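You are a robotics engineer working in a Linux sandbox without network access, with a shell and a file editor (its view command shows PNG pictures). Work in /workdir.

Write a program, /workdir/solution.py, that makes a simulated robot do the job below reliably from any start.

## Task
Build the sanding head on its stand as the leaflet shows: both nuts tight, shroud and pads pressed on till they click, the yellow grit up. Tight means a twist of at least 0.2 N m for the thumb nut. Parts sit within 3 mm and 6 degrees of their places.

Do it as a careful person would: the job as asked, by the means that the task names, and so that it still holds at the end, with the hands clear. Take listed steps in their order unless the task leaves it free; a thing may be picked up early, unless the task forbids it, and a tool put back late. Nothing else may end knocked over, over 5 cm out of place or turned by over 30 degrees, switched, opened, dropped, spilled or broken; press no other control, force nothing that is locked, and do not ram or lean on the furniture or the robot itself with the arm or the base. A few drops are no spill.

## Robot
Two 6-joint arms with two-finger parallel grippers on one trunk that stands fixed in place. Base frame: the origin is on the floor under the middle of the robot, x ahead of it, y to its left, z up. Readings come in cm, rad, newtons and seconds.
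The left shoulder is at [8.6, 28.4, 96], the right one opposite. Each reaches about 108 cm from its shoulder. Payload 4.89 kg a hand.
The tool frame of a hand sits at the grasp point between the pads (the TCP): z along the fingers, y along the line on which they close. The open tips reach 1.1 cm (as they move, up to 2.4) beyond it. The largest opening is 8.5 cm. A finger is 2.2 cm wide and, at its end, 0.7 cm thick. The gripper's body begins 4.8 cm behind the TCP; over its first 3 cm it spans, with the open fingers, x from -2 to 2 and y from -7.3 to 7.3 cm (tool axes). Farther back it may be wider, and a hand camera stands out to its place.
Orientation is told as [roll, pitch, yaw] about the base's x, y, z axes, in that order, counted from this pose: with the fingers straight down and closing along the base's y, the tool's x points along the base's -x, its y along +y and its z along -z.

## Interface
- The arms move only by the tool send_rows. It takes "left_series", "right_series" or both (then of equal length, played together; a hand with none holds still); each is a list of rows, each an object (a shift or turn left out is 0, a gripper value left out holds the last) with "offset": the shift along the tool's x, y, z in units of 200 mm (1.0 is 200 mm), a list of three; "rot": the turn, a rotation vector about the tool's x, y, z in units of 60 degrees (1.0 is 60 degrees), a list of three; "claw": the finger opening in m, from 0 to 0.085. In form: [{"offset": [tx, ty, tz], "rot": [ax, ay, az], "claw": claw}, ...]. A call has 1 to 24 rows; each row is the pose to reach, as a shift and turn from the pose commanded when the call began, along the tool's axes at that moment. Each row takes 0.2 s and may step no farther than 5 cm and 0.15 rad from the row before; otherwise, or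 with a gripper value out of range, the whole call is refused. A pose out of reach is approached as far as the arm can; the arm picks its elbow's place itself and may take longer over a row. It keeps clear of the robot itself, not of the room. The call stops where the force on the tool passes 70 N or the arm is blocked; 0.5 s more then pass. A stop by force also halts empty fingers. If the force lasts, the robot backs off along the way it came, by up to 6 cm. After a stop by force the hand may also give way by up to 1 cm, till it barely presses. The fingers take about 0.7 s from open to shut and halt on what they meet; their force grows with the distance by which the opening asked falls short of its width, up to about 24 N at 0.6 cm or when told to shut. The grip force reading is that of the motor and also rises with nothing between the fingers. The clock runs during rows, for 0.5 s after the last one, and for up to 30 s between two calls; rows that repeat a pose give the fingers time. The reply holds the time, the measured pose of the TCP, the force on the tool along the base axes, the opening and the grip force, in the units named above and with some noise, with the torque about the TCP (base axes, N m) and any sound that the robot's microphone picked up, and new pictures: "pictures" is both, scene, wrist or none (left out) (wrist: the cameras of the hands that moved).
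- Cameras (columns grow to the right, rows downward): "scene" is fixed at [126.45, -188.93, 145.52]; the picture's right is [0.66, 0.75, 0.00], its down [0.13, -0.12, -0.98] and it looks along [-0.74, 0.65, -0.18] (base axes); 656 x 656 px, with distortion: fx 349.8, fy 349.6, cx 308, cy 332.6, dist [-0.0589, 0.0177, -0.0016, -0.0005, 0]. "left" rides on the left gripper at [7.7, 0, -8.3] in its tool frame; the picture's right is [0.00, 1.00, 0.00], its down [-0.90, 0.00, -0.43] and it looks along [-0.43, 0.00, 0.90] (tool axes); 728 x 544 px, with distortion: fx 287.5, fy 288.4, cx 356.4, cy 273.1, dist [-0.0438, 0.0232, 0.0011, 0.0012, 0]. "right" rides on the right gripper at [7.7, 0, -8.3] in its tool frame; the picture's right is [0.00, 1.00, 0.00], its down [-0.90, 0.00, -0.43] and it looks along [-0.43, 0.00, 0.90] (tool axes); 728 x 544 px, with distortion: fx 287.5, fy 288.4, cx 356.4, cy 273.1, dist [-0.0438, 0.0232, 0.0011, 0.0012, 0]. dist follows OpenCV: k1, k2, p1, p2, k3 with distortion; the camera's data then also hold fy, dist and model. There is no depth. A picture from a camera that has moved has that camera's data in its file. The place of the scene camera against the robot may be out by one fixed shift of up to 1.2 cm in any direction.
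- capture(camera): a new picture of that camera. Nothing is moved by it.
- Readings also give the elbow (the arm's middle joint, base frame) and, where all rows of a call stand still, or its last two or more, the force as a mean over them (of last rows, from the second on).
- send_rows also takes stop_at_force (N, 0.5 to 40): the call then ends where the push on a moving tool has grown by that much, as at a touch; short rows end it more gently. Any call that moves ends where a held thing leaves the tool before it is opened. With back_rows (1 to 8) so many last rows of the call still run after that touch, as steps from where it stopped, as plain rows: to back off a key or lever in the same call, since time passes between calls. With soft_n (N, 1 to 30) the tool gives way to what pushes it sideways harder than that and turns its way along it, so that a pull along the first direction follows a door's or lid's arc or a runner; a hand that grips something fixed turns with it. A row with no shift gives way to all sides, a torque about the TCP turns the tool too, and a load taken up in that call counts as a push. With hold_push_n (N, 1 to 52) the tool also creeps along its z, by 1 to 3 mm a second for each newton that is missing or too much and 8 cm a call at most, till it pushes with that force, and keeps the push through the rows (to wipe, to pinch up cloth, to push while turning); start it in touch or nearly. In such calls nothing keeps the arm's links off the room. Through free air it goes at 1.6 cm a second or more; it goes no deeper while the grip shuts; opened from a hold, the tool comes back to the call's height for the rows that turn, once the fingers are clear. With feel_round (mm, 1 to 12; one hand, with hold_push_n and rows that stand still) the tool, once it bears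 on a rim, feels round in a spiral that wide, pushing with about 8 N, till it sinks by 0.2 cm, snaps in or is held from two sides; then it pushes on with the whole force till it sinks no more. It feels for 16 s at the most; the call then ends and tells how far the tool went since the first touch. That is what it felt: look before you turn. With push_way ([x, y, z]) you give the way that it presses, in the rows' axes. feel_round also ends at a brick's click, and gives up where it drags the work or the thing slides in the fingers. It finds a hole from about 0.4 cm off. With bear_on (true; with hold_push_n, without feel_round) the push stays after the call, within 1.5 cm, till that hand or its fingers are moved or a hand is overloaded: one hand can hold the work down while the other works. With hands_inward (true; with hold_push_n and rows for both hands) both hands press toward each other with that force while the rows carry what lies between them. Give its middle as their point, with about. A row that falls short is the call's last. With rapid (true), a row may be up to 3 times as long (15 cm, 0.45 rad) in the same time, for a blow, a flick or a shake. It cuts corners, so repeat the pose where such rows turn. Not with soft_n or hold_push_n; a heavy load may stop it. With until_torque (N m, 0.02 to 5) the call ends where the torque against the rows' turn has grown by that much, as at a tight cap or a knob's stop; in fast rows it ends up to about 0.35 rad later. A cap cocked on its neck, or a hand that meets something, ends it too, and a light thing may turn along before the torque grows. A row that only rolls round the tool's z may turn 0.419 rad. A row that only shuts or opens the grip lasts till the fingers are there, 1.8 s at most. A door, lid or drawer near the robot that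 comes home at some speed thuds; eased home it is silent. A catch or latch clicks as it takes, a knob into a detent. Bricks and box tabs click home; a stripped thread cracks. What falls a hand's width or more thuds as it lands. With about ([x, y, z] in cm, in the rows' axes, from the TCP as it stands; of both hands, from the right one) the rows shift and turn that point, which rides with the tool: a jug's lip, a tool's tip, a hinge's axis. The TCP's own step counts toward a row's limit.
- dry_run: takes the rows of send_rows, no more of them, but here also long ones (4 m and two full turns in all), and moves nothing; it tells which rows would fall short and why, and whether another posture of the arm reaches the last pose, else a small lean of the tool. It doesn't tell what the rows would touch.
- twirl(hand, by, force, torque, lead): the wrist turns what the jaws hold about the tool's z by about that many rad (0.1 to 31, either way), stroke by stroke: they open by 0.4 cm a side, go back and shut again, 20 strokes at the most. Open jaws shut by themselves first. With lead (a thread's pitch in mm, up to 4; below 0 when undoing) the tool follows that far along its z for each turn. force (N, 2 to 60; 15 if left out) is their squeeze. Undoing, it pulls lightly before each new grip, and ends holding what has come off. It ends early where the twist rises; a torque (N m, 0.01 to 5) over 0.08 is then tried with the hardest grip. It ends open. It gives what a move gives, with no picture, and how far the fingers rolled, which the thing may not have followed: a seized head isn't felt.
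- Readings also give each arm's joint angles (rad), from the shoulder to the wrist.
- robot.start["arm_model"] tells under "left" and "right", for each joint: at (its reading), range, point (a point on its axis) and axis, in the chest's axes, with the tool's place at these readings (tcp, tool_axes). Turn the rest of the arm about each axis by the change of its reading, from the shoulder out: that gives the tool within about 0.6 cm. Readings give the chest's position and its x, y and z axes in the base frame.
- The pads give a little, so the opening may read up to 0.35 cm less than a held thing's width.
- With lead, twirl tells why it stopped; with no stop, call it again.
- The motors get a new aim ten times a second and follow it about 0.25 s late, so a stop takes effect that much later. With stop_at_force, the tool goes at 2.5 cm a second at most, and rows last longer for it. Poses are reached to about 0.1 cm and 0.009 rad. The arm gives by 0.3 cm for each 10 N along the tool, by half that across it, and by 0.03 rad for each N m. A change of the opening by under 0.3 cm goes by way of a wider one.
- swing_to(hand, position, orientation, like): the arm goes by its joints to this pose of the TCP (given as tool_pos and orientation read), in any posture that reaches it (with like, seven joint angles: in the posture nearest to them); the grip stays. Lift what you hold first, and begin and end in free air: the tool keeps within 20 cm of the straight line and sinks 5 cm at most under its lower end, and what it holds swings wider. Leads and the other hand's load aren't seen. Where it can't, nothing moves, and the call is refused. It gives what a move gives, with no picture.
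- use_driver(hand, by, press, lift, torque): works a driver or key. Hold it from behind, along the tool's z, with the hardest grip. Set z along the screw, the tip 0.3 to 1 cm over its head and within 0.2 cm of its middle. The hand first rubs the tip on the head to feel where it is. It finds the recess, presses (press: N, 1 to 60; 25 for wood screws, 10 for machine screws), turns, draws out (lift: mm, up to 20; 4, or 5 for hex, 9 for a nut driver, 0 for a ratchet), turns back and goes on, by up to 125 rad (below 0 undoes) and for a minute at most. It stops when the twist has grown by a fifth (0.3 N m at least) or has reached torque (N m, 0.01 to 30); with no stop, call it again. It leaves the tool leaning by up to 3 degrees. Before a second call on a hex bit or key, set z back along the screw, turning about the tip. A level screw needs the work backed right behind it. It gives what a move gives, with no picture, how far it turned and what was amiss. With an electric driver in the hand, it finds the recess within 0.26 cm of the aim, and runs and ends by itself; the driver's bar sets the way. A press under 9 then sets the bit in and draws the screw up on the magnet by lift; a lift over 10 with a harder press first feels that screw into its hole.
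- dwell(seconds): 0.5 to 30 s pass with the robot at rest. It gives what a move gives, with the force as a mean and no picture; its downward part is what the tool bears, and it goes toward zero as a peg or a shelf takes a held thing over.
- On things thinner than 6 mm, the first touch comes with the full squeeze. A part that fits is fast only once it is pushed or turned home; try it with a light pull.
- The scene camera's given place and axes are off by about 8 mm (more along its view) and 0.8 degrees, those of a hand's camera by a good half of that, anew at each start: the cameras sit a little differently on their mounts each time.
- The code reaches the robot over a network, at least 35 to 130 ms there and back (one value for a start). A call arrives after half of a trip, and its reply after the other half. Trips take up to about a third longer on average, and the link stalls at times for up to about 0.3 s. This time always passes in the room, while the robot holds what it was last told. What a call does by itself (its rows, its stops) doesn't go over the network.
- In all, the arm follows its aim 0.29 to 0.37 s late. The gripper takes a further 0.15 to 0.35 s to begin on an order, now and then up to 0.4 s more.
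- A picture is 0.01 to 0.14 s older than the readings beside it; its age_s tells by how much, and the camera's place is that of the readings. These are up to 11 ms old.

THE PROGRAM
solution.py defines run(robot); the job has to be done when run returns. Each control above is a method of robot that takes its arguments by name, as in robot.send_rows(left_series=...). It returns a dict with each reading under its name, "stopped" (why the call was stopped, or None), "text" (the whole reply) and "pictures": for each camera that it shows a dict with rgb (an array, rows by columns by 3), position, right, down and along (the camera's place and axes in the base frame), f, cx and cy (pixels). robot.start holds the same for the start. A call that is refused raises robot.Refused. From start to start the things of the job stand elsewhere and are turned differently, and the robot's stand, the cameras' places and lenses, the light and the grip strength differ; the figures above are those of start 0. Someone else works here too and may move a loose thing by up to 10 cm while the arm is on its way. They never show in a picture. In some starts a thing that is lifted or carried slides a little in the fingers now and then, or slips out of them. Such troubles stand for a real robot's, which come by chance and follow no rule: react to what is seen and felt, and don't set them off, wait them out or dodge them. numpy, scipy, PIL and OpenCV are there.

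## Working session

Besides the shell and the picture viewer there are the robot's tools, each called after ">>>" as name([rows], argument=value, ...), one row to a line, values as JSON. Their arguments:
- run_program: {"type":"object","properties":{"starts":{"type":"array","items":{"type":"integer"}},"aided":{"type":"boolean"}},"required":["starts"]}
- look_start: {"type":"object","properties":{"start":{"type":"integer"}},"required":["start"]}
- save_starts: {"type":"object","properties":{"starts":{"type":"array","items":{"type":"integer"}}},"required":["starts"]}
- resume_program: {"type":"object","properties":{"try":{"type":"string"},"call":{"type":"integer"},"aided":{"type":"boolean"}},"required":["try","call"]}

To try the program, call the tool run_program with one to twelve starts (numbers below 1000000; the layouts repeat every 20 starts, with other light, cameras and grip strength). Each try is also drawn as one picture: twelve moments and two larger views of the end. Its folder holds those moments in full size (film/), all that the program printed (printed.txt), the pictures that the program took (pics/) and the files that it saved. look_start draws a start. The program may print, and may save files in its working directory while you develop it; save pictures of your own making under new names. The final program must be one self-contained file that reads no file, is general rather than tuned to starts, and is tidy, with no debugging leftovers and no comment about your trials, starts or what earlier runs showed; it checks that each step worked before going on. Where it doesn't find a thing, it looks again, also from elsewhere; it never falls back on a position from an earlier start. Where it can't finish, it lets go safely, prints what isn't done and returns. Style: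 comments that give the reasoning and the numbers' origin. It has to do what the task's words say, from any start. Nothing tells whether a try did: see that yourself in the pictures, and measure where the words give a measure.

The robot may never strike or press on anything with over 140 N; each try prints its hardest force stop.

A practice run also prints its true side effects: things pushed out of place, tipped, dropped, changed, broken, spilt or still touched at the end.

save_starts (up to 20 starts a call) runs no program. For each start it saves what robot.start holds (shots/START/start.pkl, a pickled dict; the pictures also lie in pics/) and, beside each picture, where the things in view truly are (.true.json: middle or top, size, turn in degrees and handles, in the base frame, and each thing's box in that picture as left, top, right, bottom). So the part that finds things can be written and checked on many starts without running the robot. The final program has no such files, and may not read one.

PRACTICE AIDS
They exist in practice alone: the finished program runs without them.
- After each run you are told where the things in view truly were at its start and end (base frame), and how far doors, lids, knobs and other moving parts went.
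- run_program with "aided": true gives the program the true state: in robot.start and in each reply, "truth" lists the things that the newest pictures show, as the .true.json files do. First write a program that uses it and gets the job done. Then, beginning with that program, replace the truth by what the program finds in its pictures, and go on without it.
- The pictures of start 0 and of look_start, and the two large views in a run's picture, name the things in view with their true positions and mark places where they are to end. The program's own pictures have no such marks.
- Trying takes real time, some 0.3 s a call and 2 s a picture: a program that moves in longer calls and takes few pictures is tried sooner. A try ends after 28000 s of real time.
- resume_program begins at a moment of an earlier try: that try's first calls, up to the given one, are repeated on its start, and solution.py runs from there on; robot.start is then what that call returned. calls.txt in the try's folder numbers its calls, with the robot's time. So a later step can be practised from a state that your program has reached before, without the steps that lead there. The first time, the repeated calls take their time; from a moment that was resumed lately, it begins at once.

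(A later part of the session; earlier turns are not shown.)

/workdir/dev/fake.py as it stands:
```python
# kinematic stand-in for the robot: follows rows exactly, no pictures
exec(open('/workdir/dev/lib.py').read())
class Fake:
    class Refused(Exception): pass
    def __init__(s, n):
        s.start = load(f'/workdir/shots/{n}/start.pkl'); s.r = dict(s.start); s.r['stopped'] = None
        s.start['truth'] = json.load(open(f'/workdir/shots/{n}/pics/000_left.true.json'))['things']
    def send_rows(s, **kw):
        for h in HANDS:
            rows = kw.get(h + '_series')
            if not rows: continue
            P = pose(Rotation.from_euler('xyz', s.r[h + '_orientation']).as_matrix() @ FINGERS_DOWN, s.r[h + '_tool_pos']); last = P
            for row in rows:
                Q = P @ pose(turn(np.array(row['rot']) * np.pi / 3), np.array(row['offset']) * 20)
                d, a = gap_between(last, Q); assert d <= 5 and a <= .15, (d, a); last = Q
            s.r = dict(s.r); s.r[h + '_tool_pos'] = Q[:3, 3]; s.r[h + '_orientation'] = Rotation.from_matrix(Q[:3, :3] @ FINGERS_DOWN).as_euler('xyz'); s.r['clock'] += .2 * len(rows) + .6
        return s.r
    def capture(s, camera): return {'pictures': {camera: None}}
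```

```bash
cd /workdir && cat src/40_arm.py
```

```text
# ----------------------------------------------------------------------------------------------
# The arms: kinematics, clearance, paths
# ----------------------------------------------------------------------------------------------

SIGHT = unit([-0.2, 0, 1])  # in the tool's axes: through the middle of the picture's part above the fingers


class Trouble(Exception):
    """A move or a step didn't work out; the caller looks again and retries."""


class NoPath(Trouble):
    """A move couldn't be planned; nothing has moved."""


class Kinematics:
    """Closed-form kinematics of one arm in the posture it starts in (elbow up, wrist forward).

    A posture is (swing of the base, reach and height of the wrist, pitch, side lean, roll).
    Straight lines between two postures stay within reach and within the roll joint's range.
    """

    def __init__(self, model, chest):
        points, axes = np.array(model["point"]), np.array(model["axis"])
        side = axes[1]
        flat = points - np.outer(points @ side, side)
        self.base = chest + points[0]
        self.upper, self.fore = np.linalg.norm(flat[3] - flat[1]), np.linalg.norm(flat[4] - flat[3])
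        self.offset = (points[5] - points[0]) @ side
        self.wrist = abs((points[6] - points[5]) @ axes[5])
        self.tool = abs((np.array(model["tcp"]) - points[5]) @ axes[6])
        self.roll_limit = model["range"][6][1] - 0.08
        # The arm's model holds to 0.6 cm, and a straight elbow follows rows badly.
        self.stretch_limit = self.upper + self.fore - 0.7

    def posture(self, tools):
        tools = np.asarray(tools)
        along = tools[..., :3, 2]
        centre = tools[..., :3, 3] - self.tool * along - self.base
        radius = np.maximum(np.hypot(centre[..., 0], centre[..., 1]), abs(self.offset) + 1)
        swing = np.arctan2(centre[..., 1], centre[..., 0]) - np.arcsin(self.offset / radius)
        ahead, side = self._axes(swing)
        pitch = np.arctan2((along * ahead).sum(-1), -along[..., 2])
        link = np.cos(pitch)[..., None] * ahead + np.sin(pitch)[..., None] * UP
        wrist = centre - self.wrist * link
        x = tools[..., :3, 0]
        roll = np.arctan2((x * np.cross(along, link)).sum(-1), -(x * link).sum(-1))
        return np.stack([swing, (wrist * ahead).sum(-1), wrist[..., 2], pitch,
                         np.arcsin(np.clip((along * side).sum(-1), -1, 1)), roll], -1)

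    @staticmethod
    def _axes(swing):
        zero = np.zeros_like(swing)
        return np.stack([np.cos(swing), np.sin(swing), zero], -1), np.stack([-np.sin(swing), np.cos(swing), zero], -1)

    def _chain(self, postures):
        swing, reach, height, pitch, side_lean, roll = (postures[..., i, None] for i in range(6))
        ahead, side = self._axes(swing[..., 0])
        link = np.cos(pitch) * ahead + np.sin(pitch) * UP
        along = np.cos(side_lean) * np.cross(side, link) + np.sin(side_lean) * side
        x = -np.cos(roll) * link + np.sin(roll) * np.cross(along, link)
        return ahead, side, link, along, x, self.base + reach * ahead + height * UP

    def tool_pose(self, postures):
        _, side, link, along, x, wrist = self._chain(postures)
        tools = np.zeros(postures.shape[:-1] + (4, 4))
        tools[..., :3, 0], tools[..., :3, 1], tools[..., :3, 2], tools[..., 3, 3] = x, np.cross(along, x), along, 1
        tools[..., :3, 3] = wrist + self.offset * side + self.wrist * link + self.tool * along
        return tools

    def links(self, postures):
        """Points along the forearm and the wrist housings, which are 4 cm in radius."""
        ahead, side, link, along, _, wrist = self._chain(postures)
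        stretch = self.stretch(postures)[..., None]
        rise = np.arctan2(postures[..., 2:3], postures[..., 1:2]) + np.arccos(np.clip(
            (self.upper ** 2 + stretch ** 2 - self.fore ** 2) / (2 * self.upper * stretch), -1, 1))
        elbow = self.base + self.upper * (np.cos(rise) * ahead + np.sin(rise) * UP)
        inner = wrist + self.offset * side
        centre = inner + self.wrist * link
        stretches = ((elbow, wrist, 10), (wrist - 0.2 * self.offset * side, inner, 5),
                     (inner - 2 * link, centre, 4), (centre - 2 * along, centre + 8 * along, 4))
        return np.stack([a + (b - a) * t for a, b, n in stretches for t in np.linspace(0, 1, n)], -2)

    @staticmethod
    def stretch(postures):
        return np.hypot(postures[..., 1], postures[..., 2])

    def reaches(self, postures):
        """The limits on pitch, lean and reach keep the hand off the forearm and the trunk."""
        return ((self.stretch(postures) < self.stretch_limit) & (postures[..., 1] > 17)
                & (postures[..., 3] > -0.9) & (postures[..., 3] < 1.3) & (np.abs(postures[..., 4]) < 1.05)
                & (np.abs(postures[..., 5]) < self.roll_limit))


class Room:
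    """What a hand has to keep clear of: the bench, the things on it and the other arm."""

    LINK_RADIUS = 4.6

    def __init__(self, bench_height=-np.inf, things=(), other_arm=None):
        self.bench_height, self.things, self.other_arm = bench_height, things, other_arm

    def distance(self, points, within=4.0):
        """Distance from each point to the nearest thing, capped at `within`."""
        flat = points.reshape(-1, 3)
        result = np.minimum(flat[:, 2] - self.bench_height, within)
        for thing in self.things:
            offset = flat - thing.middle
            near = np.einsum("ij,ij->i", offset, offset) < (thing.shape.reach + within) ** 2
            if near.any():
                result[near] = np.minimum(result[near], thing.distance(flat[near]))
        return result.reshape(points.shape[:-1])

    def body_clearance(self, tools, body):
        """Least clearance, for each tool pose, of points that ride with the tool."""
        return self.distance(body @ tools[:, :3, :3].transpose(0, 2, 1) + tools[:, None, :3, 3]).min(1)

    def link_clearance(self, kinematics, postures):
        links = kinematics.links(postures)
        room = self.distance(links, 4 + self.LINK_RADIUS).min(1) - self.LINK_RADIUS
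        hand = np.concatenate([links, kinematics.tool_pose(postures)[:, None, :3, 3]], 1)
        # Hands with their cameras are up to 10 cm in radius; 19 cm between the arms' lines leaves room.
        arms = np.linalg.norm(hand[:, :, None] - self.other_arm, axis=-1).min((1, 2)) - 19
        return np.minimum(room, arms)


class Arm:
    """One arm. Beside the measured pose it keeps the commanded one, from which rows count."""

    def __init__(self, robot, hand, sounds):
        self.robot, self.hand, self.reading = robot, hand, robot.start
        self.kinematics = Kinematics(robot.start["arm_model"][hand], np.array(robot.start["chest position"]))
        self.commanded = self.measured
        self.sounds = sounds
        self.held = None
        self.camera = Camera(robot.start["pictures"][hand], self.measured)
        self.home = pose(FINGERS_DOWN, (38, 52 if hand == "left" else -52, 108))  # out of the other arm's way

    def read(self, name):
        return np.array(self.reading[f"{self.hand}_{name}"], float)

    @property
    def measured(self):
        return pose(Rotation.from_euler("xyz", self.read("orientation")).as_matrix() @ FINGERS_DOWN,
                    self.read("tool_pos"))

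    @property
    def opening(self):
        return float(self.read("finger_gap"))

    @property
    def posture(self):
        return self.kinematics.posture(self.commanded)

    def spine(self, tool):
        return np.vstack([self.kinematics.links(self.kinematics.posture(tool)), tool[:3, 3]])

    @property
    def load(self):
        """What the hand holds, in the base frame."""
        return Thing(self.held.shape, self.measured @ self.held.at)

    def grips(self, width):
        """The pads give by up to 0.35 cm."""
        return -0.45 < self.opening - width < 0.3

    def body(self, opening=None):
        """Surface points of the hand and of what it holds, in the tool frame.

        A part that can slide down by more than a path's margin also counts as having done so.
        """
        points = [hand_at(self.opening if opening is None else opening).skin]
        if self.held:
            slides = {0, max(slide_room(self.held.shape) - 1.3, 0)}
            points += [carry(self.held.at, self.held.shape.skin) + (0, 0, slide) for slide in slides]
        return np.vstack(points)

    def send(self, tools, openings=None, bound=False, **options):
        """One call of send_rows through these tool poses. Returns why it stopped, or None.

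        `bound` tells that the hand isn't free to reach its aim, since it grips something fitted.
        """
        rows = []
        for i, tool in enumerate(tools):
            step = inverse(self.commanded) @ tool
            rows.append({"offset": (step[:3, 3] / 20).tolist(), "rot": (turn_vector(step) / (np.pi / 3)).tolist()})
            if openings is not None:
                rows[-1]["claw"] = float(np.clip(np.broadcast_to(openings, len(tools))[i], 0, 8.5)) / 100
        self.reading = self.robot.send_rows(**{f"{self.hand}_series": rows}, **options)
        if self.reading.get("heard"):
            self.sounds.append(str(self.reading["heard"]))
        # The joints stick up to 0.1 cm off their aim, and more after a long move. Counting the next
        # rows from near the measured pose takes most of that out without chasing its scatter.
        # A bound hand would only wind up its force that way.
        self.commanded = between(tools[-1], self.measured, 1 if self.reading["stopped"] else 0 if bound else 0.7)
        return self.reading["stopped"]

    def follow(self, tools, opening=None, **options):
        for first in range(0, len(tools), 24):
            stopped = self.send(tools[first:first + 24], opening, **options)
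            if stopped:
                return stopped
        return None

    def line(self, goal, step=4.0, opening=None, **options):
        """A straight move at `step` cm a row."""
        start = self.commanded
        distance, angle = gap_between(start, goal)
        count = max(1, int(np.ceil(max(distance / step, angle / 0.13))))
        return self.follow([between(start, goal, (i + 1) / count) for i in range(count)], opening, **options)

    def set_opening(self, opening):
        self.send([self.commanded], opening)

    def rest(self):
        """Stand still for a moment. Returns the mean force on the tool."""
        self.send([self.commanded] * 3)
        return self.read("mean force")

    def aimed(self, rotation, target, distance):
        """The tool pose, so turned, that has the target in full view at that distance from the camera."""
        return pose(rotation, target - rotation @ (self.camera.mount[:3, 3] + distance * SIGHT))

    def look(self):
        return View(self.camera, self.robot.capture(camera=self.hand)["pictures"][self.hand], self.opening)

    def rows_between(self, a, b):
        """Postures from a to b in steps that keep within a row's limits of 5 cm and 0.15 rad."""
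        parts = np.linspace(0, 1, 9)[:, None]
        tools = self.kinematics.tool_pose(a + parts * (b - a))
        distance = np.linalg.norm(np.diff(tools[:, :3, 3], axis=0), axis=1).max()
        cosine = (np.einsum("nij,nij->n", tools[1:, :3, :3], tools[:-1, :3, :3]).min() - 1) / 2
        count = max(1, int(np.ceil(8 * max(distance / 4.6, np.arccos(min(cosine, 1)) / 0.135))))
        return a + np.linspace(0, 1, count + 1)[1:, None] * (b - a)

    def clearance(self, room, postures, body):
        tools = self.kinematics.tool_pose(postures)
        return np.minimum(room.body_clearance(tools, body), room.link_clearance(self.kinematics, postures))

    def raised(self, posture, rise):
        """The posture `rise` higher, drawn in where the arm would otherwise be too short."""
        result = posture + [0, 0, rise, 0, 0, 0]
        limit = self.kinematics.stretch_limit - 0.3
        result[1] = min(result[1], np.sqrt(max(limit ** 2 - result[2] ** 2, 400)))
        return result

    def effort(self, legs):
        """A path's length in rows. A load is best carried low, where it can't fall far, so its height counts too."""
        places = self.kinematics.tool_pose(np.vstack([self.posture, *legs]))[:, :3, 3]
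        heights = (places[1:, 2] + places[:-1, 2]) / 2 - places[:, 2].min()
        return len(places) + len(legs) + 0.1 * bool(self.held) * heights @ np.hypot(*np.diff(places[:, :2], axis=0).T)

    def plan(self, goal, room, body, margin):
        """The legs of the best clear path among a family of lifts and detours, or None.

        The margin covers the corners that the lagging arm cuts. Straight above its ends, a path
        may be as near to things as they are.
        """
        start, end = self.posture, self.kinematics.posture(goal)
        ends = self.clearance(room, np.array([start, end]), body)
        paths = [[start, end]]
        for rise in (3, 6, 10, 15, 21):
            up, over = self.raised(start, rise), self.raised(end, rise)
            top = max(start[2], end[2]) + rise - 3
            level = [self.raised(p, top - p[2]) for p in (start, end)]
            paths += [[start, up, end], [start, over, end], [start, up, over, end], [start, *level, end]]
            near = (level[0] + level[1]) / 2
            near[1] = min(start[1], end[1], 60) - 15
            turned = [np.r_[level[i][:3], level[1 - i][3:]] for i in (0, 1)]
            paths += [[start, level[0], near, level[1], end], [start, level[0], turned[0], level[1], end],
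                      [start, level[0], turned[1], level[1], end]]
            for part, low in itertools.product((0.8, 0.65, 0.5, 0.35), (2, 5)) if self.held else ():
                beside = start + part * (end - start)
                corners = [self.raised(beside, height - beside[2]) for height in (start[2] + low, over[2] - 3)]
                paths.append([start, self.raised(start, low), *corners, self.raised(end, rise - 3), end])
        paths = [[b for a, b in zip([None] + path, path) if a is None or np.abs(a - b).max() > 1e-6] for path in paths]
        legs = [[self.rows_between(a, b) for a, b in zip(path, path[1:])] or [end[None]] for path in paths]
        for index in np.argsort([self.effort(path) for path in legs], kind="stable"):
            rows = np.vstack([start] + legs[index])
            probes = np.vstack([rows[1:], (rows[1:] + rows[:-1]) / 2])
            tools, needed = self.kinematics.tool_pose(probes), np.full(len(probes), margin)
            for tool, room_there in zip(self.kinematics.tool_pose(np.array([start, end])), ends):
                swept = (tools - tool) @ [[8, 0], [0, 0], [-8, 0], [1, 1]]  # the camera's way and the TCP's
                needed = np.minimum(needed, room_there - 0.1 + 0.25 * np.linalg.norm(swept[:, :2], axis=1).max(1))
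            if (self.clearance(room, probes, body) >= needed).all():
                return legs[index]
        return None

    def travel(self, goal, room, opening=None):
        """Go to the goal by a clear path and come to rest there."""
        body = self.body() if opening is None else np.vstack([self.body(), self.body(opening)])
        legs = self.plan(goal, room, body, 1.8) or self.plan(goal, room, body, 1.0)
        if legs is None:
            raise NoPath(f"no clear path for the {self.hand} hand")
        # Each leg's last row is repeated, so that the arm catches up before it turns off or takes a picture.
        rows = np.vstack([np.vstack([leg, leg[-1]]) for leg in legs])
        stopped = self.follow(list(self.kinematics.tool_pose(rows)), opening)
        distance, angle = gap_between(self.measured, goal)
        if stopped or distance > 1 or angle > 0.06:
            raise Trouble(f"the {self.hand} hand didn't arrive: {stopped or 'it fell short'}")
```

```bash
cd /workdir && cat src/10_geometry.py src/35_bench.py
```

```text
import collections
import contextlib
import functools
import itertools

import cv2
import numpy as np
from scipy import ndimage
from scipy.spatial.transform import Rotation

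# ----------------------------------------------------------------------------------------------
# Geometry. Lengths are cm and angles rad; a pose is a 4 x 4 matrix.
# ----------------------------------------------------------------------------------------------

UP = np.array([0.0, 0.0, 1.0])
FINGERS_DOWN = np.diag([-1.0, 1.0, -1.0])  # the tool's axes at the orientation [0, 0, 0]
HANDS = ("left", "right")


def unit(v):
    return np.asarray(v, float) / (np.linalg.norm(v) + 1e-12)


def turn(vector):
    return cv2.Rodrigues(np.asarray(vector, float))[0]


def turn_vector(matrix):
    return Rotation.from_matrix(matrix[:3, :3]).as_rotvec()


def pose(rotation=np.eye(3), place=(0, 0, 0)):
    result = np.eye(4)
    result[:3, :3], result[:3, 3] = rotation, place
    return result


def shift(x, y, z):
    return pose(place=(x, y, z))


def spin(angle):
    return pose(turn(UP * angle))


def inverse(a):
    return pose(a[:3, :3].T, -a[:3, :3].T @ a[:3, 3])


def carry(a, points):
    return np.asarray(points, float) @ a[:3, :3].T + a[:3, 3]


def moved(a, by):
    return pose(a[:3, :3], a[:3, 3] + by)


def nudged(a, step):
    """The pose after a shift step[:3] and a turn step[3:], both in its own axes."""
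    return a @ pose(turn(step[3:]), step[:3])


def angle_between(a, b):
    return float(np.arccos(np.clip(unit(a) @ unit(b), -1, 1)))


def turn_onto(a, b):
    """The shortest turn that takes the direction a to b."""
    axis = np.cross(a, b)
    if np.linalg.norm(axis) < 1e-9:
        axis = np.cross(a, [0.6, 0.8, 0.01])
    return turn(unit(axis) * angle_between(a, b))


def heading(a):
    return float(np.arctan2(a[1, 0], a[0, 0]))


def lean(a):
    return angle_between(a[:3, 2], UP)


def gap_between(a, b):
    """Distance and angle between two poses."""
    return np.linalg.norm(a[:3, 3] - b[:3, 3]), np.linalg.norm(turn_vector(a[:3, :3].T @ b[:3, :3]))


def between(a, b, part):
    rotation = a[:3, :3] @ turn(part * turn_vector(a[:3, :3].T @ b[:3, :3]))
    return pose(rotation, a[:3, 3] + part * (b[:3, 3] - a[:3, 3]))


class Box:
    """It lies between two corners, in axes that are turned about z by `angle`."""

    def __init__(self, low, high, angle=0.0):
        self.low, self.high, self.axes = np.array(low, float), np.array(high, float), turn(UP * angle)

    def span(self, origins, ways, grow):
        """Where rays enter and leave the solid, which is grown by `grow` all round."""
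        origins, ways = origins @ self.axes, ways @ self.axes
        ways = np.where(np.abs(ways) < 1e-9, 1e-9, ways)
        a, b = (self.low - grow - origins) / ways, (self.high + grow - origins) / ways
        return np.minimum(a, b).max(1), np.maximum(a, b).min(1)

    def distance(self, points):
        out = np.abs(points @ self.axes - (self.low + self.high) / 2) - (self.high - self.low) / 2
        return np.linalg.norm(np.maximum(out, 0), axis=-1) + np.minimum(out.max(-1), 0)

    def surface(self, pitch):
        axes = [np.linspace(a, b, int(np.ceil((b - a) / pitch)) + 1) for a, b in zip(self.low, self.high)]
        grid = np.stack(np.meshgrid(*axes), -1).reshape(-1, 3) @ self.axes.T
        return grid[self.distance(grid) > -1e-6]


class Cylinder:
    """Its axis is parallel to z and passes through (x, 0)."""

    def __init__(self, radius, bottom, top, x=0.0):
        self.radius, self.bottom, self.top, self.axis = radius, bottom, top, np.array([x, 0.0])

    def span(self, origins, ways, grow):
        o, w = origins[:, :2] - self.axis, ways[:, :2]
        a, b = (w * w).sum(1) + 1e-12, (o * w).sum(1)
        square = b * b - a * ((o * o).sum(1) - (self.radius + grow) ** 2)
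        root = np.where(square > 0, np.sqrt(np.abs(square)), -1e3)
        rise = np.where(np.abs(ways[:, 2]) < 1e-9, 1e-9, ways[:, 2])
        low, high = (self.bottom - grow - origins[:, 2]) / rise, (self.top + grow - origins[:, 2]) / rise
        return (np.maximum((-b - root) / a, np.minimum(low, high)),
                np.minimum((-b + root) / a, np.maximum(low, high)))

    def distance(self, points):
        side = np.linalg.norm(points[..., :2] - self.axis, axis=-1) - self.radius
        end = np.maximum(self.bottom - points[..., 2], points[..., 2] - self.top)
        return np.hypot(np.maximum(side, 0), np.maximum(end, 0)) + np.minimum(np.maximum(side, end), 0)

    def surface(self, pitch):
        angles = np.linspace(0, 2 * np.pi, 4 * int(np.ceil(1.6 * self.radius / pitch) + 1), endpoint=False)
        heights = np.linspace(self.bottom, self.top, int(np.ceil((self.top - self.bottom) / pitch)) + 1)
        return np.array([[self.axis[0] + self.radius * np.cos(a), self.radius * np.sin(a), z]
                         for a in angles for z in heights])


# ----------------------------------------------------------------------------------------------
# What is known about the bench
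# ----------------------------------------------------------------------------------------------

# Listed by how sure their colours are, so that the sure ones can hide or rule out the others.
KIT = (ABRASIVE, SHROUD, BUFFER, BUFFER, NUT, NUT, MOTOR, PLATE, BACKING, FAN)
# Right fits mostly agree to 0.5 or more with their pictures, wrong ones to 0.3 at the most.
SURE, LIKELY = 0.5, 0.33


def find_stand(views):
    """The stand anywhere within reach, on a bench of any usual height, or None."""
    grid = Grid(views, np.eye(4), (20, -60, 60), (110, 60, 96), 1.0)
    places = grid.propose(STAND, rest_turns(STAND)[:12], np.arange(62, 90, 2))
    stand = best_of(settle(guess, views, [], (5, 5, 5, 1e-4, 1e-4, 0.5)) for place in places[:4] for guess in place)
    if stand is None or stand.quality < 0.2:  # the cameras aren't calibrated yet
        return None
    if stand.at[:2, 1] @ stand.at[:2, 3] < 0:  # let its y point away from the robot
        stand.at = stand.at @ spin(np.pi)
    return stand


class Bench:
    """The stand on its board, the leaflet behind it, the loose parts and those already fitted."""

    def __init__(self, stand):
        self.stand, self.board = stand, Thing(BOARD, stand.at)
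        self.height = stand.at[2, 3] - BOARD_THICKNESS
        self.leaflet, self.loose, self.fitted = None, [], []

    @property
    def head(self):
        return [self.stand, *self.fitted]

    def things(self, but=None):
        return [thing for thing in (*self.head, self.leaflet, *self.loose) if thing and thing is not but]

    def locate_leaflet(self, views):
        grid = Grid(views, self.board.at, (-48, 5, -2), (48, 45, 6), 0.7)
        turns = [turn(UP * angle) @ LEAFLET_LEAN[:3, :3] for angle in np.radians(np.arange(-24, 25, 4))]
        foot = self.height + LEAFLET_LEAN[2, 3]
        places = grid.propose(LEAFLET_FOOT, turns, [foot - self.board.at[2, 3]])
        # Its foot tells little about where along its length it stands, so several places are tried.
        guesses = [guess.at @ shift(x, 0, 0) for place in places[:2] for guess in place for x in (-4, 0, 4)]
        fits = [recognise(Thing(LEAFLET, moved(at, UP * (foot - at[2, 3]))), views, [], (3, 3, 0, 0, 0, 0.08), SLIDING)
                for at in guesses]
        return best_of(fit for fit in fits if fit.quality > LIKELY)

    def possible(self, thing, others):
        """Whether the thing neither sinks into anything nor floats; the abrasive pad lies 0.8 cm up on risers."""
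        points = carry(thing.at, np.vstack([thing.shape.skin, thing.shape.middle]))
        gap = min(points[:, 2].min() - self.height, *(other.distance(points).min() for other in (self.board, *others)))
        apart = all(np.linalg.norm(other.middle - thing.middle) > 1 for other in others if other.shape is thing.shape)
        return apart and -0.5 < gap < (1.3 if thing.shape is ABRASIVE else 0.6)

    def flattened(self, thing, views, others):
        """The thing lying flat on the bench, the board or the risers, if that explains the views as well."""
        if thing.shape.either_way and thing.at[2, 2] < 0:
            thing.at = thing.at @ pose(turn([np.pi, 0, 0]), UP * thing.shape.height)
        axis = thing.at[:3, 2] * np.sign(thing.at[2, 2])
        if axis[2] < 0.93:
            return thing
        flat = Thing(thing.shape, thing.turned(turn_onto(axis, UP)))
        bottom = carry(flat.at, flat.shape.skin)[:, 2].min()
        levels = self.height + BOARD_THICKNESS + np.array([-BOARD_THICKNESS, 0, 0.8][:3 if flat.shape is ABRASIVE else 2])
        for level in levels[np.argsort(np.abs(levels - bottom))[:2]]:
            guess = Thing(flat.shape, moved(flat.at, UP * (level - bottom)))
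            if abs(level - bottom) < 1 and self.possible(guess, others):
                fit = recognise(guess, views, others, (0.5, 0.5, 0, 0, 0, 0.27), SLIDING)
                if fit.quality > 0.9 * thing.quality and self.possible(fit, others):
                    return fit
        return thing

    def reconsidered(self, thing, views, others):
        """A round part has much the same outline every way up, so standing on either end gets a try too."""
        fits = [thing]
        for way in (UP, -UP)[:thing.shape.round * (1 if thing.shape.either_way else 2)]:
            if angle_between(thing.at[:3, 2], way) > 0.5:
                guess = Thing(thing.shape, thing.turned(turn_onto(thing.at[:3, 2], way)))
                fits.append(self.flattened(recognise(guess, views, others), views, others))
        return best_of(fit for fit in fits if fit is thing or self.possible(fit, others))

    def search(self, shape, grid, views, levels):
        """The best fit for one more part of this shape, or None."""
        others, fits, guesses = self.things(), [], []
        places = [place for place in grid.propose(shape, rest_turns(shape), levels, others)
                  if all(other.distance(place[0].middle[None])[0] > -0.3 for other in others)]
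        for place in places[:16]:
            shown = best_views(place[0], views, others, 2)
            for guess in place:
                guess.quality *= sum(colour_agreement(view, guess, others) for view in shown)
            guesses += place
        for guess in sorted(guesses, key=lambda guess: -guess.quality)[:12]:
            # A sure fit ends the search, but the other ways up at its place still get their turn.
            if not fits or best_of(fits).quality < SURE or best_of(fits).distance(guess.middle[None])[0] < 0.5:
                fit = recognise(guess, views, others)
                if fit.quality > 0.25:
                    fits.append(self.flattened(fit, views, others))
                fits = [fit for fit in fits if fit.quality > LIKELY and self.possible(fit, others)]
        return self.reconsidered(best_of(fits), views, others) if fits else None

    def missing(self):
        shapes = list(KIT)
        for thing in self.fitted + self.loose:
            shapes.remove(thing.shape)
        return shapes

    def take_stock(self, views):
        """Strike off the parts that the views show to be gone, and search them for all that are missing."""
        for part in list(self.loose):
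            others = self.things(but=part)
            shown = [view for view in views if view.shows(carry(part.at, part.shape.core), others).mean() > 0.8]
            if shown and max(agreement(part, [view], others) for view in shown) < 0.2:
                self.loose.remove(part)
        # A part that has fallen may also lie somewhere on the head.
        top = max(thing.at[2, 3] + thing.shape.height for thing in self.head) - self.board.at[2, 3]
        for low, high, levels in (((-52, -26, -2), (50, 30, 13), (-BOARD_THICKNESS, 0, 1)),
                                  ((-14, -11, 0), (14, 11, top + 11), np.arange(1.2, top + 0.5))):
            grid = Grid(views, self.board.at, low, high, 0.5) if self.missing() else None
            for shape in self.missing():
                part = self.search(shape, grid, views, levels)
                if part:
                    self.loose.append(part)

    def confirm(self, part, views):
        """Refit a loose part in close views. Tells whether the last of them still shows it there."""
        others = self.things(but=part)
        if len(views) == 1:  # one view tells height and lean poorly
            fit = recognise(part, views, others, (0.8, 0.8, 0, 0, 0, 0.27), SLIDING)
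        else:
            fit = recognise(part, views, others, (0.8, 0.8, 0.4, 0.15, 0.15, 0.27), (1, 1, 0.4, 0.15, 0.15, 0.3))
            fit = self.reconsidered(self.flattened(fit, views, others), views, others)
        there = min(fit.quality, agreement(fit, views[-1:], others) + 0.05) > LIKELY
        if there:
            part.at, part.quality = fit.at, fit.quality
        return there

    def measure_head(self, views, held=(), motion=np.eye(4)):
        """Refit the stand and the parts on it, which have play. Tells whether the views show them there."""
        others = [self.leaflet, *self.loose, *held]
        fits = adjust([Thing(thing.shape, motion @ thing.at) for thing in self.head], views,
                      (0.1, 0.1, 1e-3, 1e-4, 1e-4, 0.02), FINE, others)
        # The parts shade and hide each other, so only their edges count. By chance, a third are found at most.
        due, found = np.sum([edge_support(view, fit, others + [other for other in fits if other is not fit])
                             for view in views for fit in fits], axis=0)
        if found < 0.42 * due + 20:
            return False
        for thing, fit in zip(self.head, fits):
            thing.at = fit.at
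        return True

    def review_head(self, views):
        """Strike off the first fitted part that the views don't bear out, and all fitted after it.

        Seated parts show 0.7 or more of their edges, a plate that has been knocked askew up to half.
        """
        for index, part in enumerate(self.fitted):
            due, found = np.sum([edge_support(view, part, self.things(but=part)) for view in views], axis=0)
            if found < 0.6 * due - 10:
                del self.fitted[index:]
                break

    def find_head(self, views, held=()):
        """Search for the stand within 12 cm of where it was, and take it that its parts have gone along."""
        grid = Grid(views, self.stand.at, (-22, -22, -1), (22, 22, 6), 0.6)
        for place in grid.propose(STAND, rest_turns(STAND)[:12], [0])[:3]:
            for guess in place:
                guess.at[2, 3] = self.stand.at[2, 3]
                at = recognise(guess, views, held, (1.5, 1.5, 0, 0, 0, 0.2), SLIDING).at
                at = at if at[:2, 0] @ self.stand.at[:2, 0] > 0 else at @ spin(np.pi)
                if self.measure_head(views, held, at @ inverse(self.stand.at)):
                    return True
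        return False
```

```bash
cd /workdir && cat src/20_shapes.py; cat dev/debug.py dev/lg.sh dev/ed.py
```

```text
# ----------------------------------------------------------------------------------------------
# The things of the job. Outer sizes are those of the kit; the details were measured in close-up
# pictures. Each shape has its origin under its middle and z up, as it sits in the finished head.
# ----------------------------------------------------------------------------------------------

def slab(length, width, bottom, top):
    return Box((-length / 2, -width / 2, bottom), (length / 2, width / 2, top))


def both(radius, bottom, top, x):
    return [Cylinder(radius, bottom, top, side * x) for side in (1, -1)]


def line_samples(a, b, pitch, faces):
    """Rows of point, direction, the normals of the two faces that meet there, and the length stood for."""
    length = np.linalg.norm(b - a)
    count = max(2, int(round(length / pitch)))
    points = a + (np.arange(count)[:, None] + 0.5) / count * (b - a)
    return np.c_[points, np.tile(np.r_[unit(b - a), np.ravel(faces), length / count], (count, 1))]


def edge_samples(solid, pitch, hollow=False):
    if isinstance(solid, Box):
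        corners = np.array(list(itertools.product(*zip(solid.low, solid.high))))
        return [line_samples(solid.axes @ a, solid.axes @ b, pitch, (solid.axes * np.where(a == solid.low, -1, 1)).T[a == b])
                for a, b in itertools.combinations(corners, 2) if (a != b).sum() == 1]
    length = 2 * np.pi * solid.radius
    count = max(12, int(round(length / pitch)))
    angles = np.arange(count) * 2 * np.pi / count
    radial = np.c_[np.cos(angles), np.sin(angles), np.zeros(count)]
    return [np.c_[np.r_[solid.axis, z] + solid.radius * radial, np.cross(UP, radial), -radial if hollow else radial,
                  np.tile(np.r_[end, length / count], (count, 1))] for z, end in ((solid.bottom, -UP), (solid.top, UP))]


class Shape:
    """Solids with their colours, and the holes through them.

    `round` shapes look alike however they are turned about z, the others after half a turn.
    `either_way` shapes are the same upside down. `marks` are the colours to search it by.
    """

    def __init__(self, name, coloured, holes=(), pitch=0.5, bevel=0.0, round=False, either_way=False, hull=None,
                 marks=None):
        self.name, self.holes, self.pitch, self.bevel = name, list(holes), pitch, bevel
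        self.round, self.either_way = round, either_way
        self.solids = [solid for _, solids in coloured for solid in solids]
        self.colours = [colour for colour, solids in coloured for _ in solids]
        self.hull, self.marks = hull or self.solids, marks or self.colours
        self.skin = np.vstack([solid.surface(2 * pitch) for solid in self.hull])
        self.height = self.skin[:, 2].max()
        self.middle = (self.skin.min(0) + self.skin.max(0)) / 2
        self.reach = np.linalg.norm(self.skin - self.middle, axis=1).max()
        self.edges = np.vstack([samples for solid in self.solids + self.holes
                                for samples in edge_samples(solid, pitch, solid in self.holes)])

    def core(self):
        """Points spread through the shape's material."""
        points = np.vstack([solid.surface(self.pitch) for solid, colour in zip(self.solids, self.colours)
                            if colour in self.marks])
        points = points[np.random.default_rng(0).permutation(len(points))[:80]]
        return points if self.holes and self.round else self.middle + 0.9 * (points - self.middle)

    def halo(self, rotation):
        """Points that ring the turned shape as it is seen from above, a little way off it."""
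        points = np.random.default_rng(0).uniform(self.skin.min(0) - 2, self.skin.max(0) + 2, (3000, 3))
        points = points[np.abs(self.distance(points) - 0.9 - 0.04 * self.reach) < 0.3]
        upward = np.tile(rotation[2], (len(points), 1))
        spans = [solid.span(points, upward, 0.6) for solid in self.hull]
        return points[~np.any([leave > enter for enter, leave in spans], axis=0)][:60]

    def outline(self, eye):
        """The edges that show from `eye`, as rows of point, direction, length and weight.

        A rounded edge shows a little inside the sharp one. Creases between two lit faces are
        blurred by their rounding and count less than contours; at a grazing face they are left out.
        """
        samples = [self.edges]
        for solid in self.solids:
            if isinstance(solid, Cylinder) and solid.top - solid.bottom > 0.6:
                way = eye[:2] - solid.axis
                if np.hypot(*way) > 1.5 * solid.radius:
                    half = np.arccos(solid.radius / np.hypot(*way))
                    for angle in np.arctan2(way[1], way[0]) + np.array([half, -half]):
                        radial = np.array([np.cos(angle), np.sin(angle), 0])
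                        foot = np.r_[solid.axis, 0] + solid.radius * radial
                        samples.append(line_samples(foot + UP * solid.bottom, foot + UP * solid.top, self.pitch,
                                                    (radial, np.zeros(3))))
        samples = np.vstack(samples)
        points, along, first, second, lengths = np.split(samples[~self.hides(samples[:, :3], eye, -0.02)],
                                                         (3, 6, 9, 12), axis=1)
        across = np.cross(along, eye - points)
        across /= np.linalg.norm(across, axis=1, keepdims=True) + 1e-9
        sight, corner = np.cross(across, along), first + second
        facing = np.minimum((first * sight).sum(1), (second * sight).sum(1))[:, None]
        across *= np.sign((across * corner).sum(1, keepdims=True))
        points = points + self.bevel * (np.where(facing > 0.01, corner / np.sqrt(2), across) - corner)
        weights = np.where(facing > 0.01, 0.3, 1)
        return np.c_[points, along, lengths, weights][(facing[:, 0] <= 0.01) | (facing[:, 0] > 0.25)]

    def hides(self, points, eye, grow):
        """Which points the shape hides from `eye` (all in its own frame)."""
        ways = eye - points
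        hidden = np.zeros(len(points), bool)
        bores = [hole.span(points, ways, 0.03) for hole in self.holes]
        for solid in self.solids:
            enter, leave = solid.span(points, ways, grow)
            enter, leave = np.maximum(enter, 0), np.minimum(leave, 1)
            blocked = leave > enter
            for bore_enter, bore_leave in bores:
                blocked &= (bore_enter > enter) | (bore_leave < leave)
            hidden |= blocked
        return hidden

    def cast(self, eye, rays):
        """For each ray from `eye`: how far along it the shape is met, and which solid (-1 for none)."""
        origins = np.broadcast_to(eye, rays.shape)
        depth, met = np.full(len(rays), np.inf), np.full(len(rays), -1)
        bores = [hole.span(origins, rays, 0.01) for hole in self.holes]
        for index, solid in enumerate(self.solids):
            enter, leave = solid.span(origins, rays, 0)
            for bore_enter, bore_leave in bores:
                enter = np.where((bore_enter <= enter) & (enter < bore_leave), bore_leave, enter)
            nearer = (0 < enter) & (enter < leave) & (enter < depth)
            depth[nearer], met[nearer] = enter[nearer], index
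        return depth, met

    def distance(self, points):
        return np.min([solid.distance(points) for solid in self.hull], axis=0)


STUD = 6.5  # from the head's axis to each stud
STAND = Shape("stand", [("slate", [slab(17, 10, 0, 1.15)]),
                        ("metal", [Cylinder(3.18, 1.15, 3.95)] + both(0.39, 3.95, 5.0, 1.8))], bevel=0.3, marks=["slate"])
PLATE = Shape("adapter plate", [("metal", [slab(16, 5, 0, 1.2)] + both(0.38, 1.2, 5.7, STUD))],
              both(0.45, 0, 1.2, 1.8))
BUFFER = Shape("rubber buffer", [("orange", [Cylinder(1.09, 0, 2.2)])], [Cylinder(0.46, 0, 2.2)],
               pitch=0.2, bevel=0.06, round=True, either_way=True)
MOTOR = Shape("air motor", [("dark", [slab(16, 3.6, 1.8, 2.6), Cylinder(2.88, 0, 7.25)]),
                            ("metal", [Cylinder(2.66, 7.25, 7.8), Cylinder(0.8, 7.8, 9.85),
                                       slab(1.25, 0.5, 9.85, 10.8)])], both(0.49, 1.8, 2.6, STUD))
NUT = Shape("thumb nut", [("brass", [Cylinder(1.245, 0.55, 1.6), Cylinder(0.85, 0, 0.55)])], [Cylinder(0.43, 0, 1.6)],
            pitch=0.2, round=True)
BLADES = [Box((1.18, -0.08, 0.2), (2.27, 0.08, 1.3), angle) for angle in np.arange(12) * np.pi / 6]
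FAN = Shape("dust fan", [("metal", [Cylinder(2.27, 0, 0.2), Cylinder(1.18, 0.2, 1.3), *BLADES])],
            [Cylinder(0.85, 0, 1.3)], pitch=0.35, round=True, hull=[Cylinder(2.28, 0, 1.3)])
SHROUD = Shape("dust shroud", [("navy", [Cylinder(2.95, 0, 2.6)])], [Cylinder(2.74, 0, 2.6)],
               pitch=0.35, round=True, either_way=True)
BACKING = Shape("backing pad", [("red", [slab(10, 5.8, 0, 1.15)]), ("dark", [slab(10, 5.8, 1.15, 1.5)])])
ABRASIVE = Shape("abrasive pad", [("metal", [slab(9.8, 5.6, 0, 0.9)]), ("yellow", [slab(10, 5.8, 0.9, 1.0)])])

BOARD_THICKNESS = 1.2
BOARD = Shape("board", [("wood", [slab(58, 26, -BOARD_THICKNESS, 0)])], pitch=2)  # in the stand's first pose
BOARD_WITH_MARGIN = Shape("board", [("wood", [slab(58.6, 26.6, -BOARD_THICKNESS, 0)])], pitch=2)
# The leaflet is an A3 card that leans back on a prop; its origin is the middle of its lower edge.
LEAFLET_LEAN = pose(turn([np.radians(60), 0, 0]), (0, 0, 0.6))  # from the bench's top
LEAFLET = Shape("leaflet", [("paper", [Box((-21, 0, -0.1), (21, 29.7, 0))])], pitch=1.5,
                hull=[Box((-21, 0, -0.7), (21, 30, 0)), Box((-21, 8, -8), (21, 26, 0))])
LEAFLET_ANYWHERE = Shape("leaflet", [("paper", [Box((-45, 0, -8), (45, 30, 0))])], pitch=4)  # shunned till it is found
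LEAFLET_FOOT = Shape("leaflet", [("paper", [Box((-21, 0, -0.1), (21, 5, 0))])], pitch=1.0)  # the part seen against wood


def tip_reach(opening):
    """How far the fingertips reach beyond the TCP: they swing on 5.75 cm links, 1.1 cm when fully open."""
    return np.sqrt(5.75 ** 2 - (opening / 2 - 0.55) ** 2) - 3.3


def hand_at(opening):
    return hand_shape(round(float(opening), 1))


@functools.lru_cache(maxsize=None)
def hand_shape(opening):
    """The gripper in its tool frame, measured in side views from the other hand's camera."""
    inner, tip = opening / 2, tip_reach(opening)
    solids = [Box((-1.5, -2.4, -6.3), (1.5, 2.4, -4.8)), Box((-2.0, -4.2, -10), (2.0, 4.2, -6.3))]
    unseen = [Cylinder(3.9, -20, -10), Box((3, -1.5, -12.5), (9.7, 1.5, -8.45)), Box((-5.6, -1.5, -12), (-3, 1.5, -8.2))]
    knuckle = (inner + 2.5, tip - 5.0)
    middle = (0.5 * knuckle[0] + 3.1, tip - 7.2)
    for depth, y0, y1, z0, z1 in ((1.1, inner, inner + 0.7, tip - 3.8, tip),
                                  (0.8, inner + 0.7, inner + 1.35, tip - 3.8, tip - 0.6),
                                  (1.4, inner, inner + 1.6, tip - 5.9, tip - 3.7),
                                  (0.9, inner + 1.6, knuckle[0] + 0.65, tip - 6, tip - 4.35),
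                                  (1.95, min(inner, 0.5 * inner + 0.4), inner + 1.2, -7.7, tip - 5.3),
                                  (0.9, inner + 1.2, max(middle[0], knuckle[0]) + 0.8, tip - 7.6, tip - 6),
                                  (0.9, 2, 7.0, tip - 10.2, tip - 7.6)):
        solids += [Box((-depth, y0, z0), (depth, y1, z1)), Box((-depth, -y1, z0), (depth, -y0, z1))]
    return Shape("hand", [("dark", solids)], pitch=0.9, hull=solids + unseen)


class Thing:
    """A shape with its pose in the base frame."""

    def __init__(self, shape, at, quality=1.0):
        self.shape, self.at, self.quality = shape, at, quality

    @property
    def middle(self):
        return carry(self.at, self.shape.middle)

    def turned(self, rotation, by=(0, 0, 0)):
        """Its pose after a turn about its middle and a shift, both in the base axes."""
        return pose(rotation, self.middle - rotation @ self.middle + by) @ self.at

    def distance(self, points):
        return self.shape.distance(carry(inverse(self.at), points))


class Held(Thing):
    """A part with its pose in the tool frame, and its width between the pads."""

    def __init__(self, shape, at, width):
        super().__init__(shape, at)
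        self.width = width


# Each part's width between the pads, the thickness of its body, the height of the middle of the
# faces that the pads grip, and that of the fingertips in a straight grip: as low as the part's seat
# lets them be. Let go at a lean under `topple`, it falls upright; that is short of the lean at
# which its centre of mass passes over the edge of its foot.
Handling = collections.namedtuple("Handling", "width thickness band tips topple")
HANDLING = {PLATE: Handling(5.0, 1.2, 0.6, 0.25, 1.15), BUFFER: Handling(2.2, 2.2, 1.1, 0.6, 0.45),
            MOTOR: Handling(5.8, 7.8, 5.3, 4.6, 0.3), NUT: Handling(2.55, 1.6, 1.05, 0.55, 0.45),
            FAN: Handling(4.5, 1.3, 0.65, 0.2, 1.25), SHROUD: Handling(5.95, 2.6, 1.3, 0.7, 0.8),
            BACKING: Handling(5.8, 1.5, 0.75, 0.25, 1.25), ABRASIVE: Handling(5.8, 1.0, 0.5, 0.2, 1.3)}
JAW_PLAY = 1.5  # the jaws open this much wider than the part


def standoff(shape):
    """From this far back along the fingers, their tips are well above the part."""
    return max(4.5, shape.height - HANDLING[shape].tips + 1.5)


def slide_room(shape):
    """How far the part can slide down in a straight grip before it is out of it."""
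    return HANDLING[shape].thickness - HANDLING[shape].tips


# ---- development hooks (never in the final file) ----
import pickle, time, traceback, builtins
np.set_printoptions(precision=2, suppress=True, linewidth=200)
_LOG = open('log.txt', 'w'); _S = dict(job=None, n=0, truth=[], t0=time.time())
def log(*a):
    job = _S['job']; t = max(arm.reading['clock'] for arm in job.arms) if job else 0
    builtins.print('%6.1f %4.0f' % (t, time.process_time()), *a, file=_LOG, flush=True)
def print(*a):
    log('>>', *a)
    if not str(a[0]).startswith('done'): builtins.print('%.0f' % max(arm.reading['clock'] for arm in _S['job'].arms), *a)
def _err(thing):
    ts = [t for t in _S['truth'] if t['name'] == thing.shape.name.replace('stand', 'wrist stand')]
    if not ts: return ''
    mid = thing.middle
    t = min(ts, key=lambda t: np.linalg.norm(mid - t['centre']))
    return 'ERR %s tilt %.1f/%s yaw %.1f/%s' % (mid - t['centre'], np.degrees(lean(thing.at)), t['tilt'], np.degrees(heading(thing.at)), t['yaw'])
def _wrap(cls, name, after=None, before=None):
    f = getattr(cls, name)
    def g(self, *a, **k):
        if before: before(self, *a, **k)
        r = f(self, *a, **k)
        if after: after(self, r, *a, **k)
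        return r
    setattr(cls, name, g)
def _look(self):
    r = self.robot.capture(camera=self.hand); _S['truth'] = r.get('truth') or []
    v = View(self.camera, r['pictures'][self.hand], self.opening); _S['n'] += 1; v.n = _S['n']
    pic = dict(r['pictures'][self.hand]); pic['rgb'] = cv2.imencode('.png', pic['rgb'])[1]
    job = _S['job']; b = job.bench
    state = [(t.shape.name, t.at.copy(), t in b.head) for t in b.things()] if b else []
    pickle.dump(dict(pic=pic, hand=self.hand, gap=self.opening, truth=_S['truth'], cor=self.camera.correction.copy(), mount=self.camera.mount, hues=list(self.camera.wood_hues), state=state, held=self.held and (self.held.shape.name, self.held.at.copy())), open('v%03d.pkl' % v.n, 'wb'))
    return v
Arm.look = _look
def _sent(self, r, tools, openings=None, **o):
    _S['calls'] = _S.get('calls', 0) + 1
    if _S.get('ins') or r or self.reading.get('heard') or 'until_torque' in o or (o.get('bound') and len(tools) == 2 and len(o) == 1):
        log('    ', self.hand[0], len(tools), list(o.values()), 'err', (self.measured - tools[-1])[:3, 3], 'z %.2f' % self.measured[2, 3], 'F', self.read('force'), 'T', self.read('wrist_torque'), 'gap', self.opening, (r or '')[:90].replace('stopped in row', 'STOP').replace('the force on the tool changed by as much as was asked', 'force').replace('the torque grew by the amount asked', 'torque').split(';')[0], self.reading.get('heard') or '')
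_wrap(Arm, 'send', _sent)
_wrap(Job, '__init__', lambda s, r, *a: _S.update(job=s))
_wrap(Job, 'survey', lambda s, r: [log('stand', _err(s.bench.stand), [a.camera.correction for a in s.arms])] + [log('  ', p.shape.name, '%.2f' % p.quality, carry(inverse(s.bench.board.at), p.middle), '%.0f' % np.degrees(lean(p.at))) for p in s.bench.loose])
_wrap(Bench, 'confirm', lambda s, r, p, v: log('  confirm', p.shape.name, r, '%.2f' % p.quality, [getattr(x, 'n', 0) for x in v], _err(p)))
_wrap(Bench, 'take_stock', lambda s, r, v: log('  stock', len(v), 'missing', [m.name for m in s.missing()], [(p.shape.name[-5:], '%.2f' % p.quality, _err(p)[4:]) for p in s.loose if p not in _S['before'] and _S['n'] > 14]), lambda s, v: _S.update(before=list(s.loose)))
_wrap(Bench, 'measure_head', lambda s, r, v, *a, **k: log('  head', r, [getattr(x, 'n', 0) for x in v], ' | '.join(t.shape.name[-5:] + ' ' + _err(t)[4:].split(' tilt')[0] for t in s.head if t.shape in (STAND, PLATE, MOTOR, BACKING))))
_wrap(Planner, 'best_grip', lambda s, r, p, st, *a: log('  grip', p.shape.name, 'straight' if st else 'pitched', r and (r[0].hand, 'w %.1f lean %.0f yaw %.0f' % (r[1].width, 180 - np.degrees(lean(r[1].tool)), np.degrees(heading(r[1].tool))))))
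def _hold(s, r, view, carried):
    h = s.arm.held; T = Thing(h.shape, view.tool @ h.at)
    free, = adjust([T], [view], (0.5, 0.1, 0.5, 0.01, 0.2, 0.02), (3, 2, 2, 2), axes=view.tool[:3, :3])
    log('  hold', view.n, h.shape.name, carried, 'q %.2f' % h.quality, 'mid', h.middle, 'axis', h.at[:2, 2] * 57.3, 'free', carry(inverse(view.tool), free.middle) - h.middle, (view.tool[:3, :3].T @ free.at[:3, 2])[:2] * 57.3, _err(T))
_wrap(Job, 'see_hold', _hold)
_wrap(Bench, 'review_head', lambda s, r, v: log('  review', len(s.fitted)))
_wrap(Job, 'inspect', lambda s, r, step, p, rest: log('  inspected', p.shape.name, (p.at - s.seat(step))[:3, 3], _err(p)))
_wrap(Job, 'insert', lambda s, r, step, tool: log('  inserted', step.shape.name, s.arm.hand, 'intool', (inverse(tool) @ s.arm.measured)[:3, 3], 'instand', s.bench.stand.at[:3, :3].T @ (s.arm.measured - tool)[:3, 3]))
for _n in ('find_head', 'take', 'insert', 'set_down', 'recover', 'tighten', 'press', 'line_up', 'lift', 'take_stock', 'shove'):
    _wrap(Job, _n, before=lambda s, *a, _n=_n, **k: log(_n))
_wrap(Job, 'insert', lambda s, r, *a: _S.update(ins=0), lambda s, *a: _S.update(ins=1))
_wrap(Job, 'recover', before=lambda s, *a: _S.update(ins=0))
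_run = run
def run(robot):
    try: _run(robot)
    except Exception: log(traceback.format_exc()); raise
    job = _S['job']; builtins.print('END', 'undone', 10 - job.done, 'clock %.0f cpu %.0f calls %d pics %d' % (max(arm.reading['clock'] for arm in job.arms), time.process_time(), _S['calls'], _S['n']))
#!/bin/bash
# lg.sh run from to [all]
awk -v a=$2 -v b=$3 '$1>=a && $1<=b' /workdir/runs/$1/log.txt | { [ -n "$4" ] && cat || grep -v '^ *[0-9.]* *[0-9]*      [lr] .*gap [0-9.]*  *$'; } | sed 's/  */ /g; s/np\.\(False\|True\)_/\1/' | cut -c1-${W:-200}
def sub(path, old, new):
    p='/workdir/'+path; s=open(p).read()
    assert s.count(old)==1, (path, s.count(old), old[:60])
    open(p,'w').write(s.replace(old,new))
def between(path, first, last, new):
    """replace from the start of `first` up to (not including) `last`"""
    p='/workdir/'+path; s=open(p).read()
    assert s.count(first)==1, (path, s.count(first), first[:60])
    i=s.index(first); j=s.index(last,i+len(first)) if last else len(s)
    open(p,'w').write(s[:i]+new+s[j:])
V,B,A,G,J,S='src/30_vision.py','src/35_bench.py','src/40_arm.py','src/50_grips.py','src/60_job.py','src/20_shapes.py'
```

```bash
cd /workdir && sed -n 290,335p src/60_job.py; ls runs/016; cat dev/t_why.py; ls runs/016/*_1 2>/dev/null | head
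```

```text
        self.go(arm, start @ shift(0, 0, -4), 0)
        if not arm.line(start, 0.25, stop_at_force=4):
            arm.line(end, 0.25, stop_at_force=8)  # the stand takes some 30 N to move
        way = (arm.commanded - start)[:3, 3] * (1, 1, 0)
        arm.line(moved(arm.commanded, -0.5 * unit(way)))
        arm.line(arm.commanded @ shift(0, 0, -4), 1.0)
        part.at = moved(part.at, way - 0.6 * unit(way))

    def stage(self, part):
        """Get the part to where it is better to get at, and upright if that can be done."""
        if self.take(part, False, self.planner.rests(part)):
            self.set_down()
            return
        if np.linalg.norm(part.middle - self.searched) < 3:  # else its pose may just have been misread
            self.shove(part)
        self.take_stock(part.middle, part)

    def draw_near(self):
        """See to the parts that need a slanting hand, while the head isn't yet in the forearm's way."""
        for part in list(self.bench.loose):
            tools = [grip.tool @ shift(0, 0, -standoff(part.shape)) for grip in straight_grips(part)]
            if part in self.bench.loose and not any(arm.kinematics.reaches(arm.kinematics.posture(tool))
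                                                    for arm in self.arms for tool in tools):
                self.stage(part)

    # -- Fitting -----------------------------------------------------------------------------------

    def seat(self, step):
        support, = (thing for thing in self.bench.head if thing.shape is step.support)
        return support.at @ shift(*step.place)

    def hover(self, step):
        """How far above its seat the part is clear of all that it has to go over."""
        seat = self.seat(step)[:3, 3]
        points = np.vstack([carry(thing.at, thing.shape.skin) for thing in self.bench.head]) - seat
        return points[np.hypot(*points[:, :2].T) < step.shape.reach + 1, 2].max() + 1.3

    def seats(self, step):
        """The poses in which the part is on its seat, in the planner's form."""
        def places(held):
            seat = moved(self.seat(step), UP * step.rest)
            yaws = np.arange(24) * np.pi / 12 if step.shape.round else (0, np.pi)
            tools = np.array([seat @ spin(yaw) for yaw in yaws]) @ inverse(held.at)
            # The camera should look past the motor at a nut's stud, not through it.
            eyes = (tools @ shift(8, 0, 0))[:, :2, 3] - self.bench.stand.at[:2, 3]
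            costs = 0.2 * np.maximum(14 - np.linalg.norm(eyes, axis=1), 0) * (step.shape is NUT)
exec(open('/workdir/dev/fake.py').read())
def job_at(run, n=None):
    n = n or len(glob.glob(f'/workdir/runs/{run}/v*.pkl'))
    v, B, h, tr = replay(run, n); job = Job(Fake(int(run.split('start')[1]) % 20)); job.bench = B; job.planner = Planner(B, job.arms); job.floor = 2.5
    for a in job.arms: a.commanded = a.home
    return job, tr
def tell(job, part):
    t = time.time(); P = job.planner; r = P.best_grip(part, False, P.rests(part)); t = time.time() - t
    if not r: return 'NONE %.1fs' % t, None
    arm, g = r; held = Held(part.shape, inverse(g.tool) @ part.at, g.width); c, tool = P.best_place(arm, held, P.rests(part), part)
    end = Thing(part.shape, tool @ held.at); drop = carry(end.at, part.shape.skin)[:, 2].min() - job.bench.board.at[2, 3]
    return '%s w %.1f lean %.0f -> %.0f, part %.0f -> %.0f drop %.1f cost %.1f %.1f %.1fs' % (arm.hand, g.width, 180 - np.degrees(lean(g.tool)), 180 - np.degrees(lean(tool)), np.degrees(lean(part.at)), np.degrees(lean(end.at)), drop, g.cost, c, t), end
if __name__ == '__main__':
  for run, sh in (('015_start3', BUFFER), ('015_start9', BUFFER), ('015_start10', MOTOR), ('015_start4', NUT), ('015_start14', MOTOR), ('015_start1', BACKING), ('014_start2', BACKING)):
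    N = len(glob.glob(f'/workdir/runs/{run}/v*.pkl'))
    for n in range(N, 0, -1):
        job, tr = job_at(run, n); ps = [p for p in job.bench.loose if p.shape is sh]
        if ps: break
    p = ps[0]
    if run == '015_start9': p.at = pose(turn_onto(UP, [.707, .707, 0]), np.array([96.25, -.8, 75.09]) - 1.1 * np.array([.707, .707, 0]))
    if run == '015_start1': p.at = moved(p.at, [98.7 - p.middle[0], -13.4 - p.middle[1], -1.2])
    if run == '014_start2': p.at = p.turned(turn(p.at[:3, 0] * np.pi))
    for k in range(3):
        s, end = tell(job, p); print(run, sh.name, s)
        if end is None or lean(end.at) < HANDLING[sh].topple or sh.either_way and lean(end.at) > 3: break
        p.at = moved(end.at, UP * (job.bench.board.at[2, 3] - carry(end.at, sh.skin)[:, 2].min()))ls: cannot access 'runs/016': No such file or directory
```

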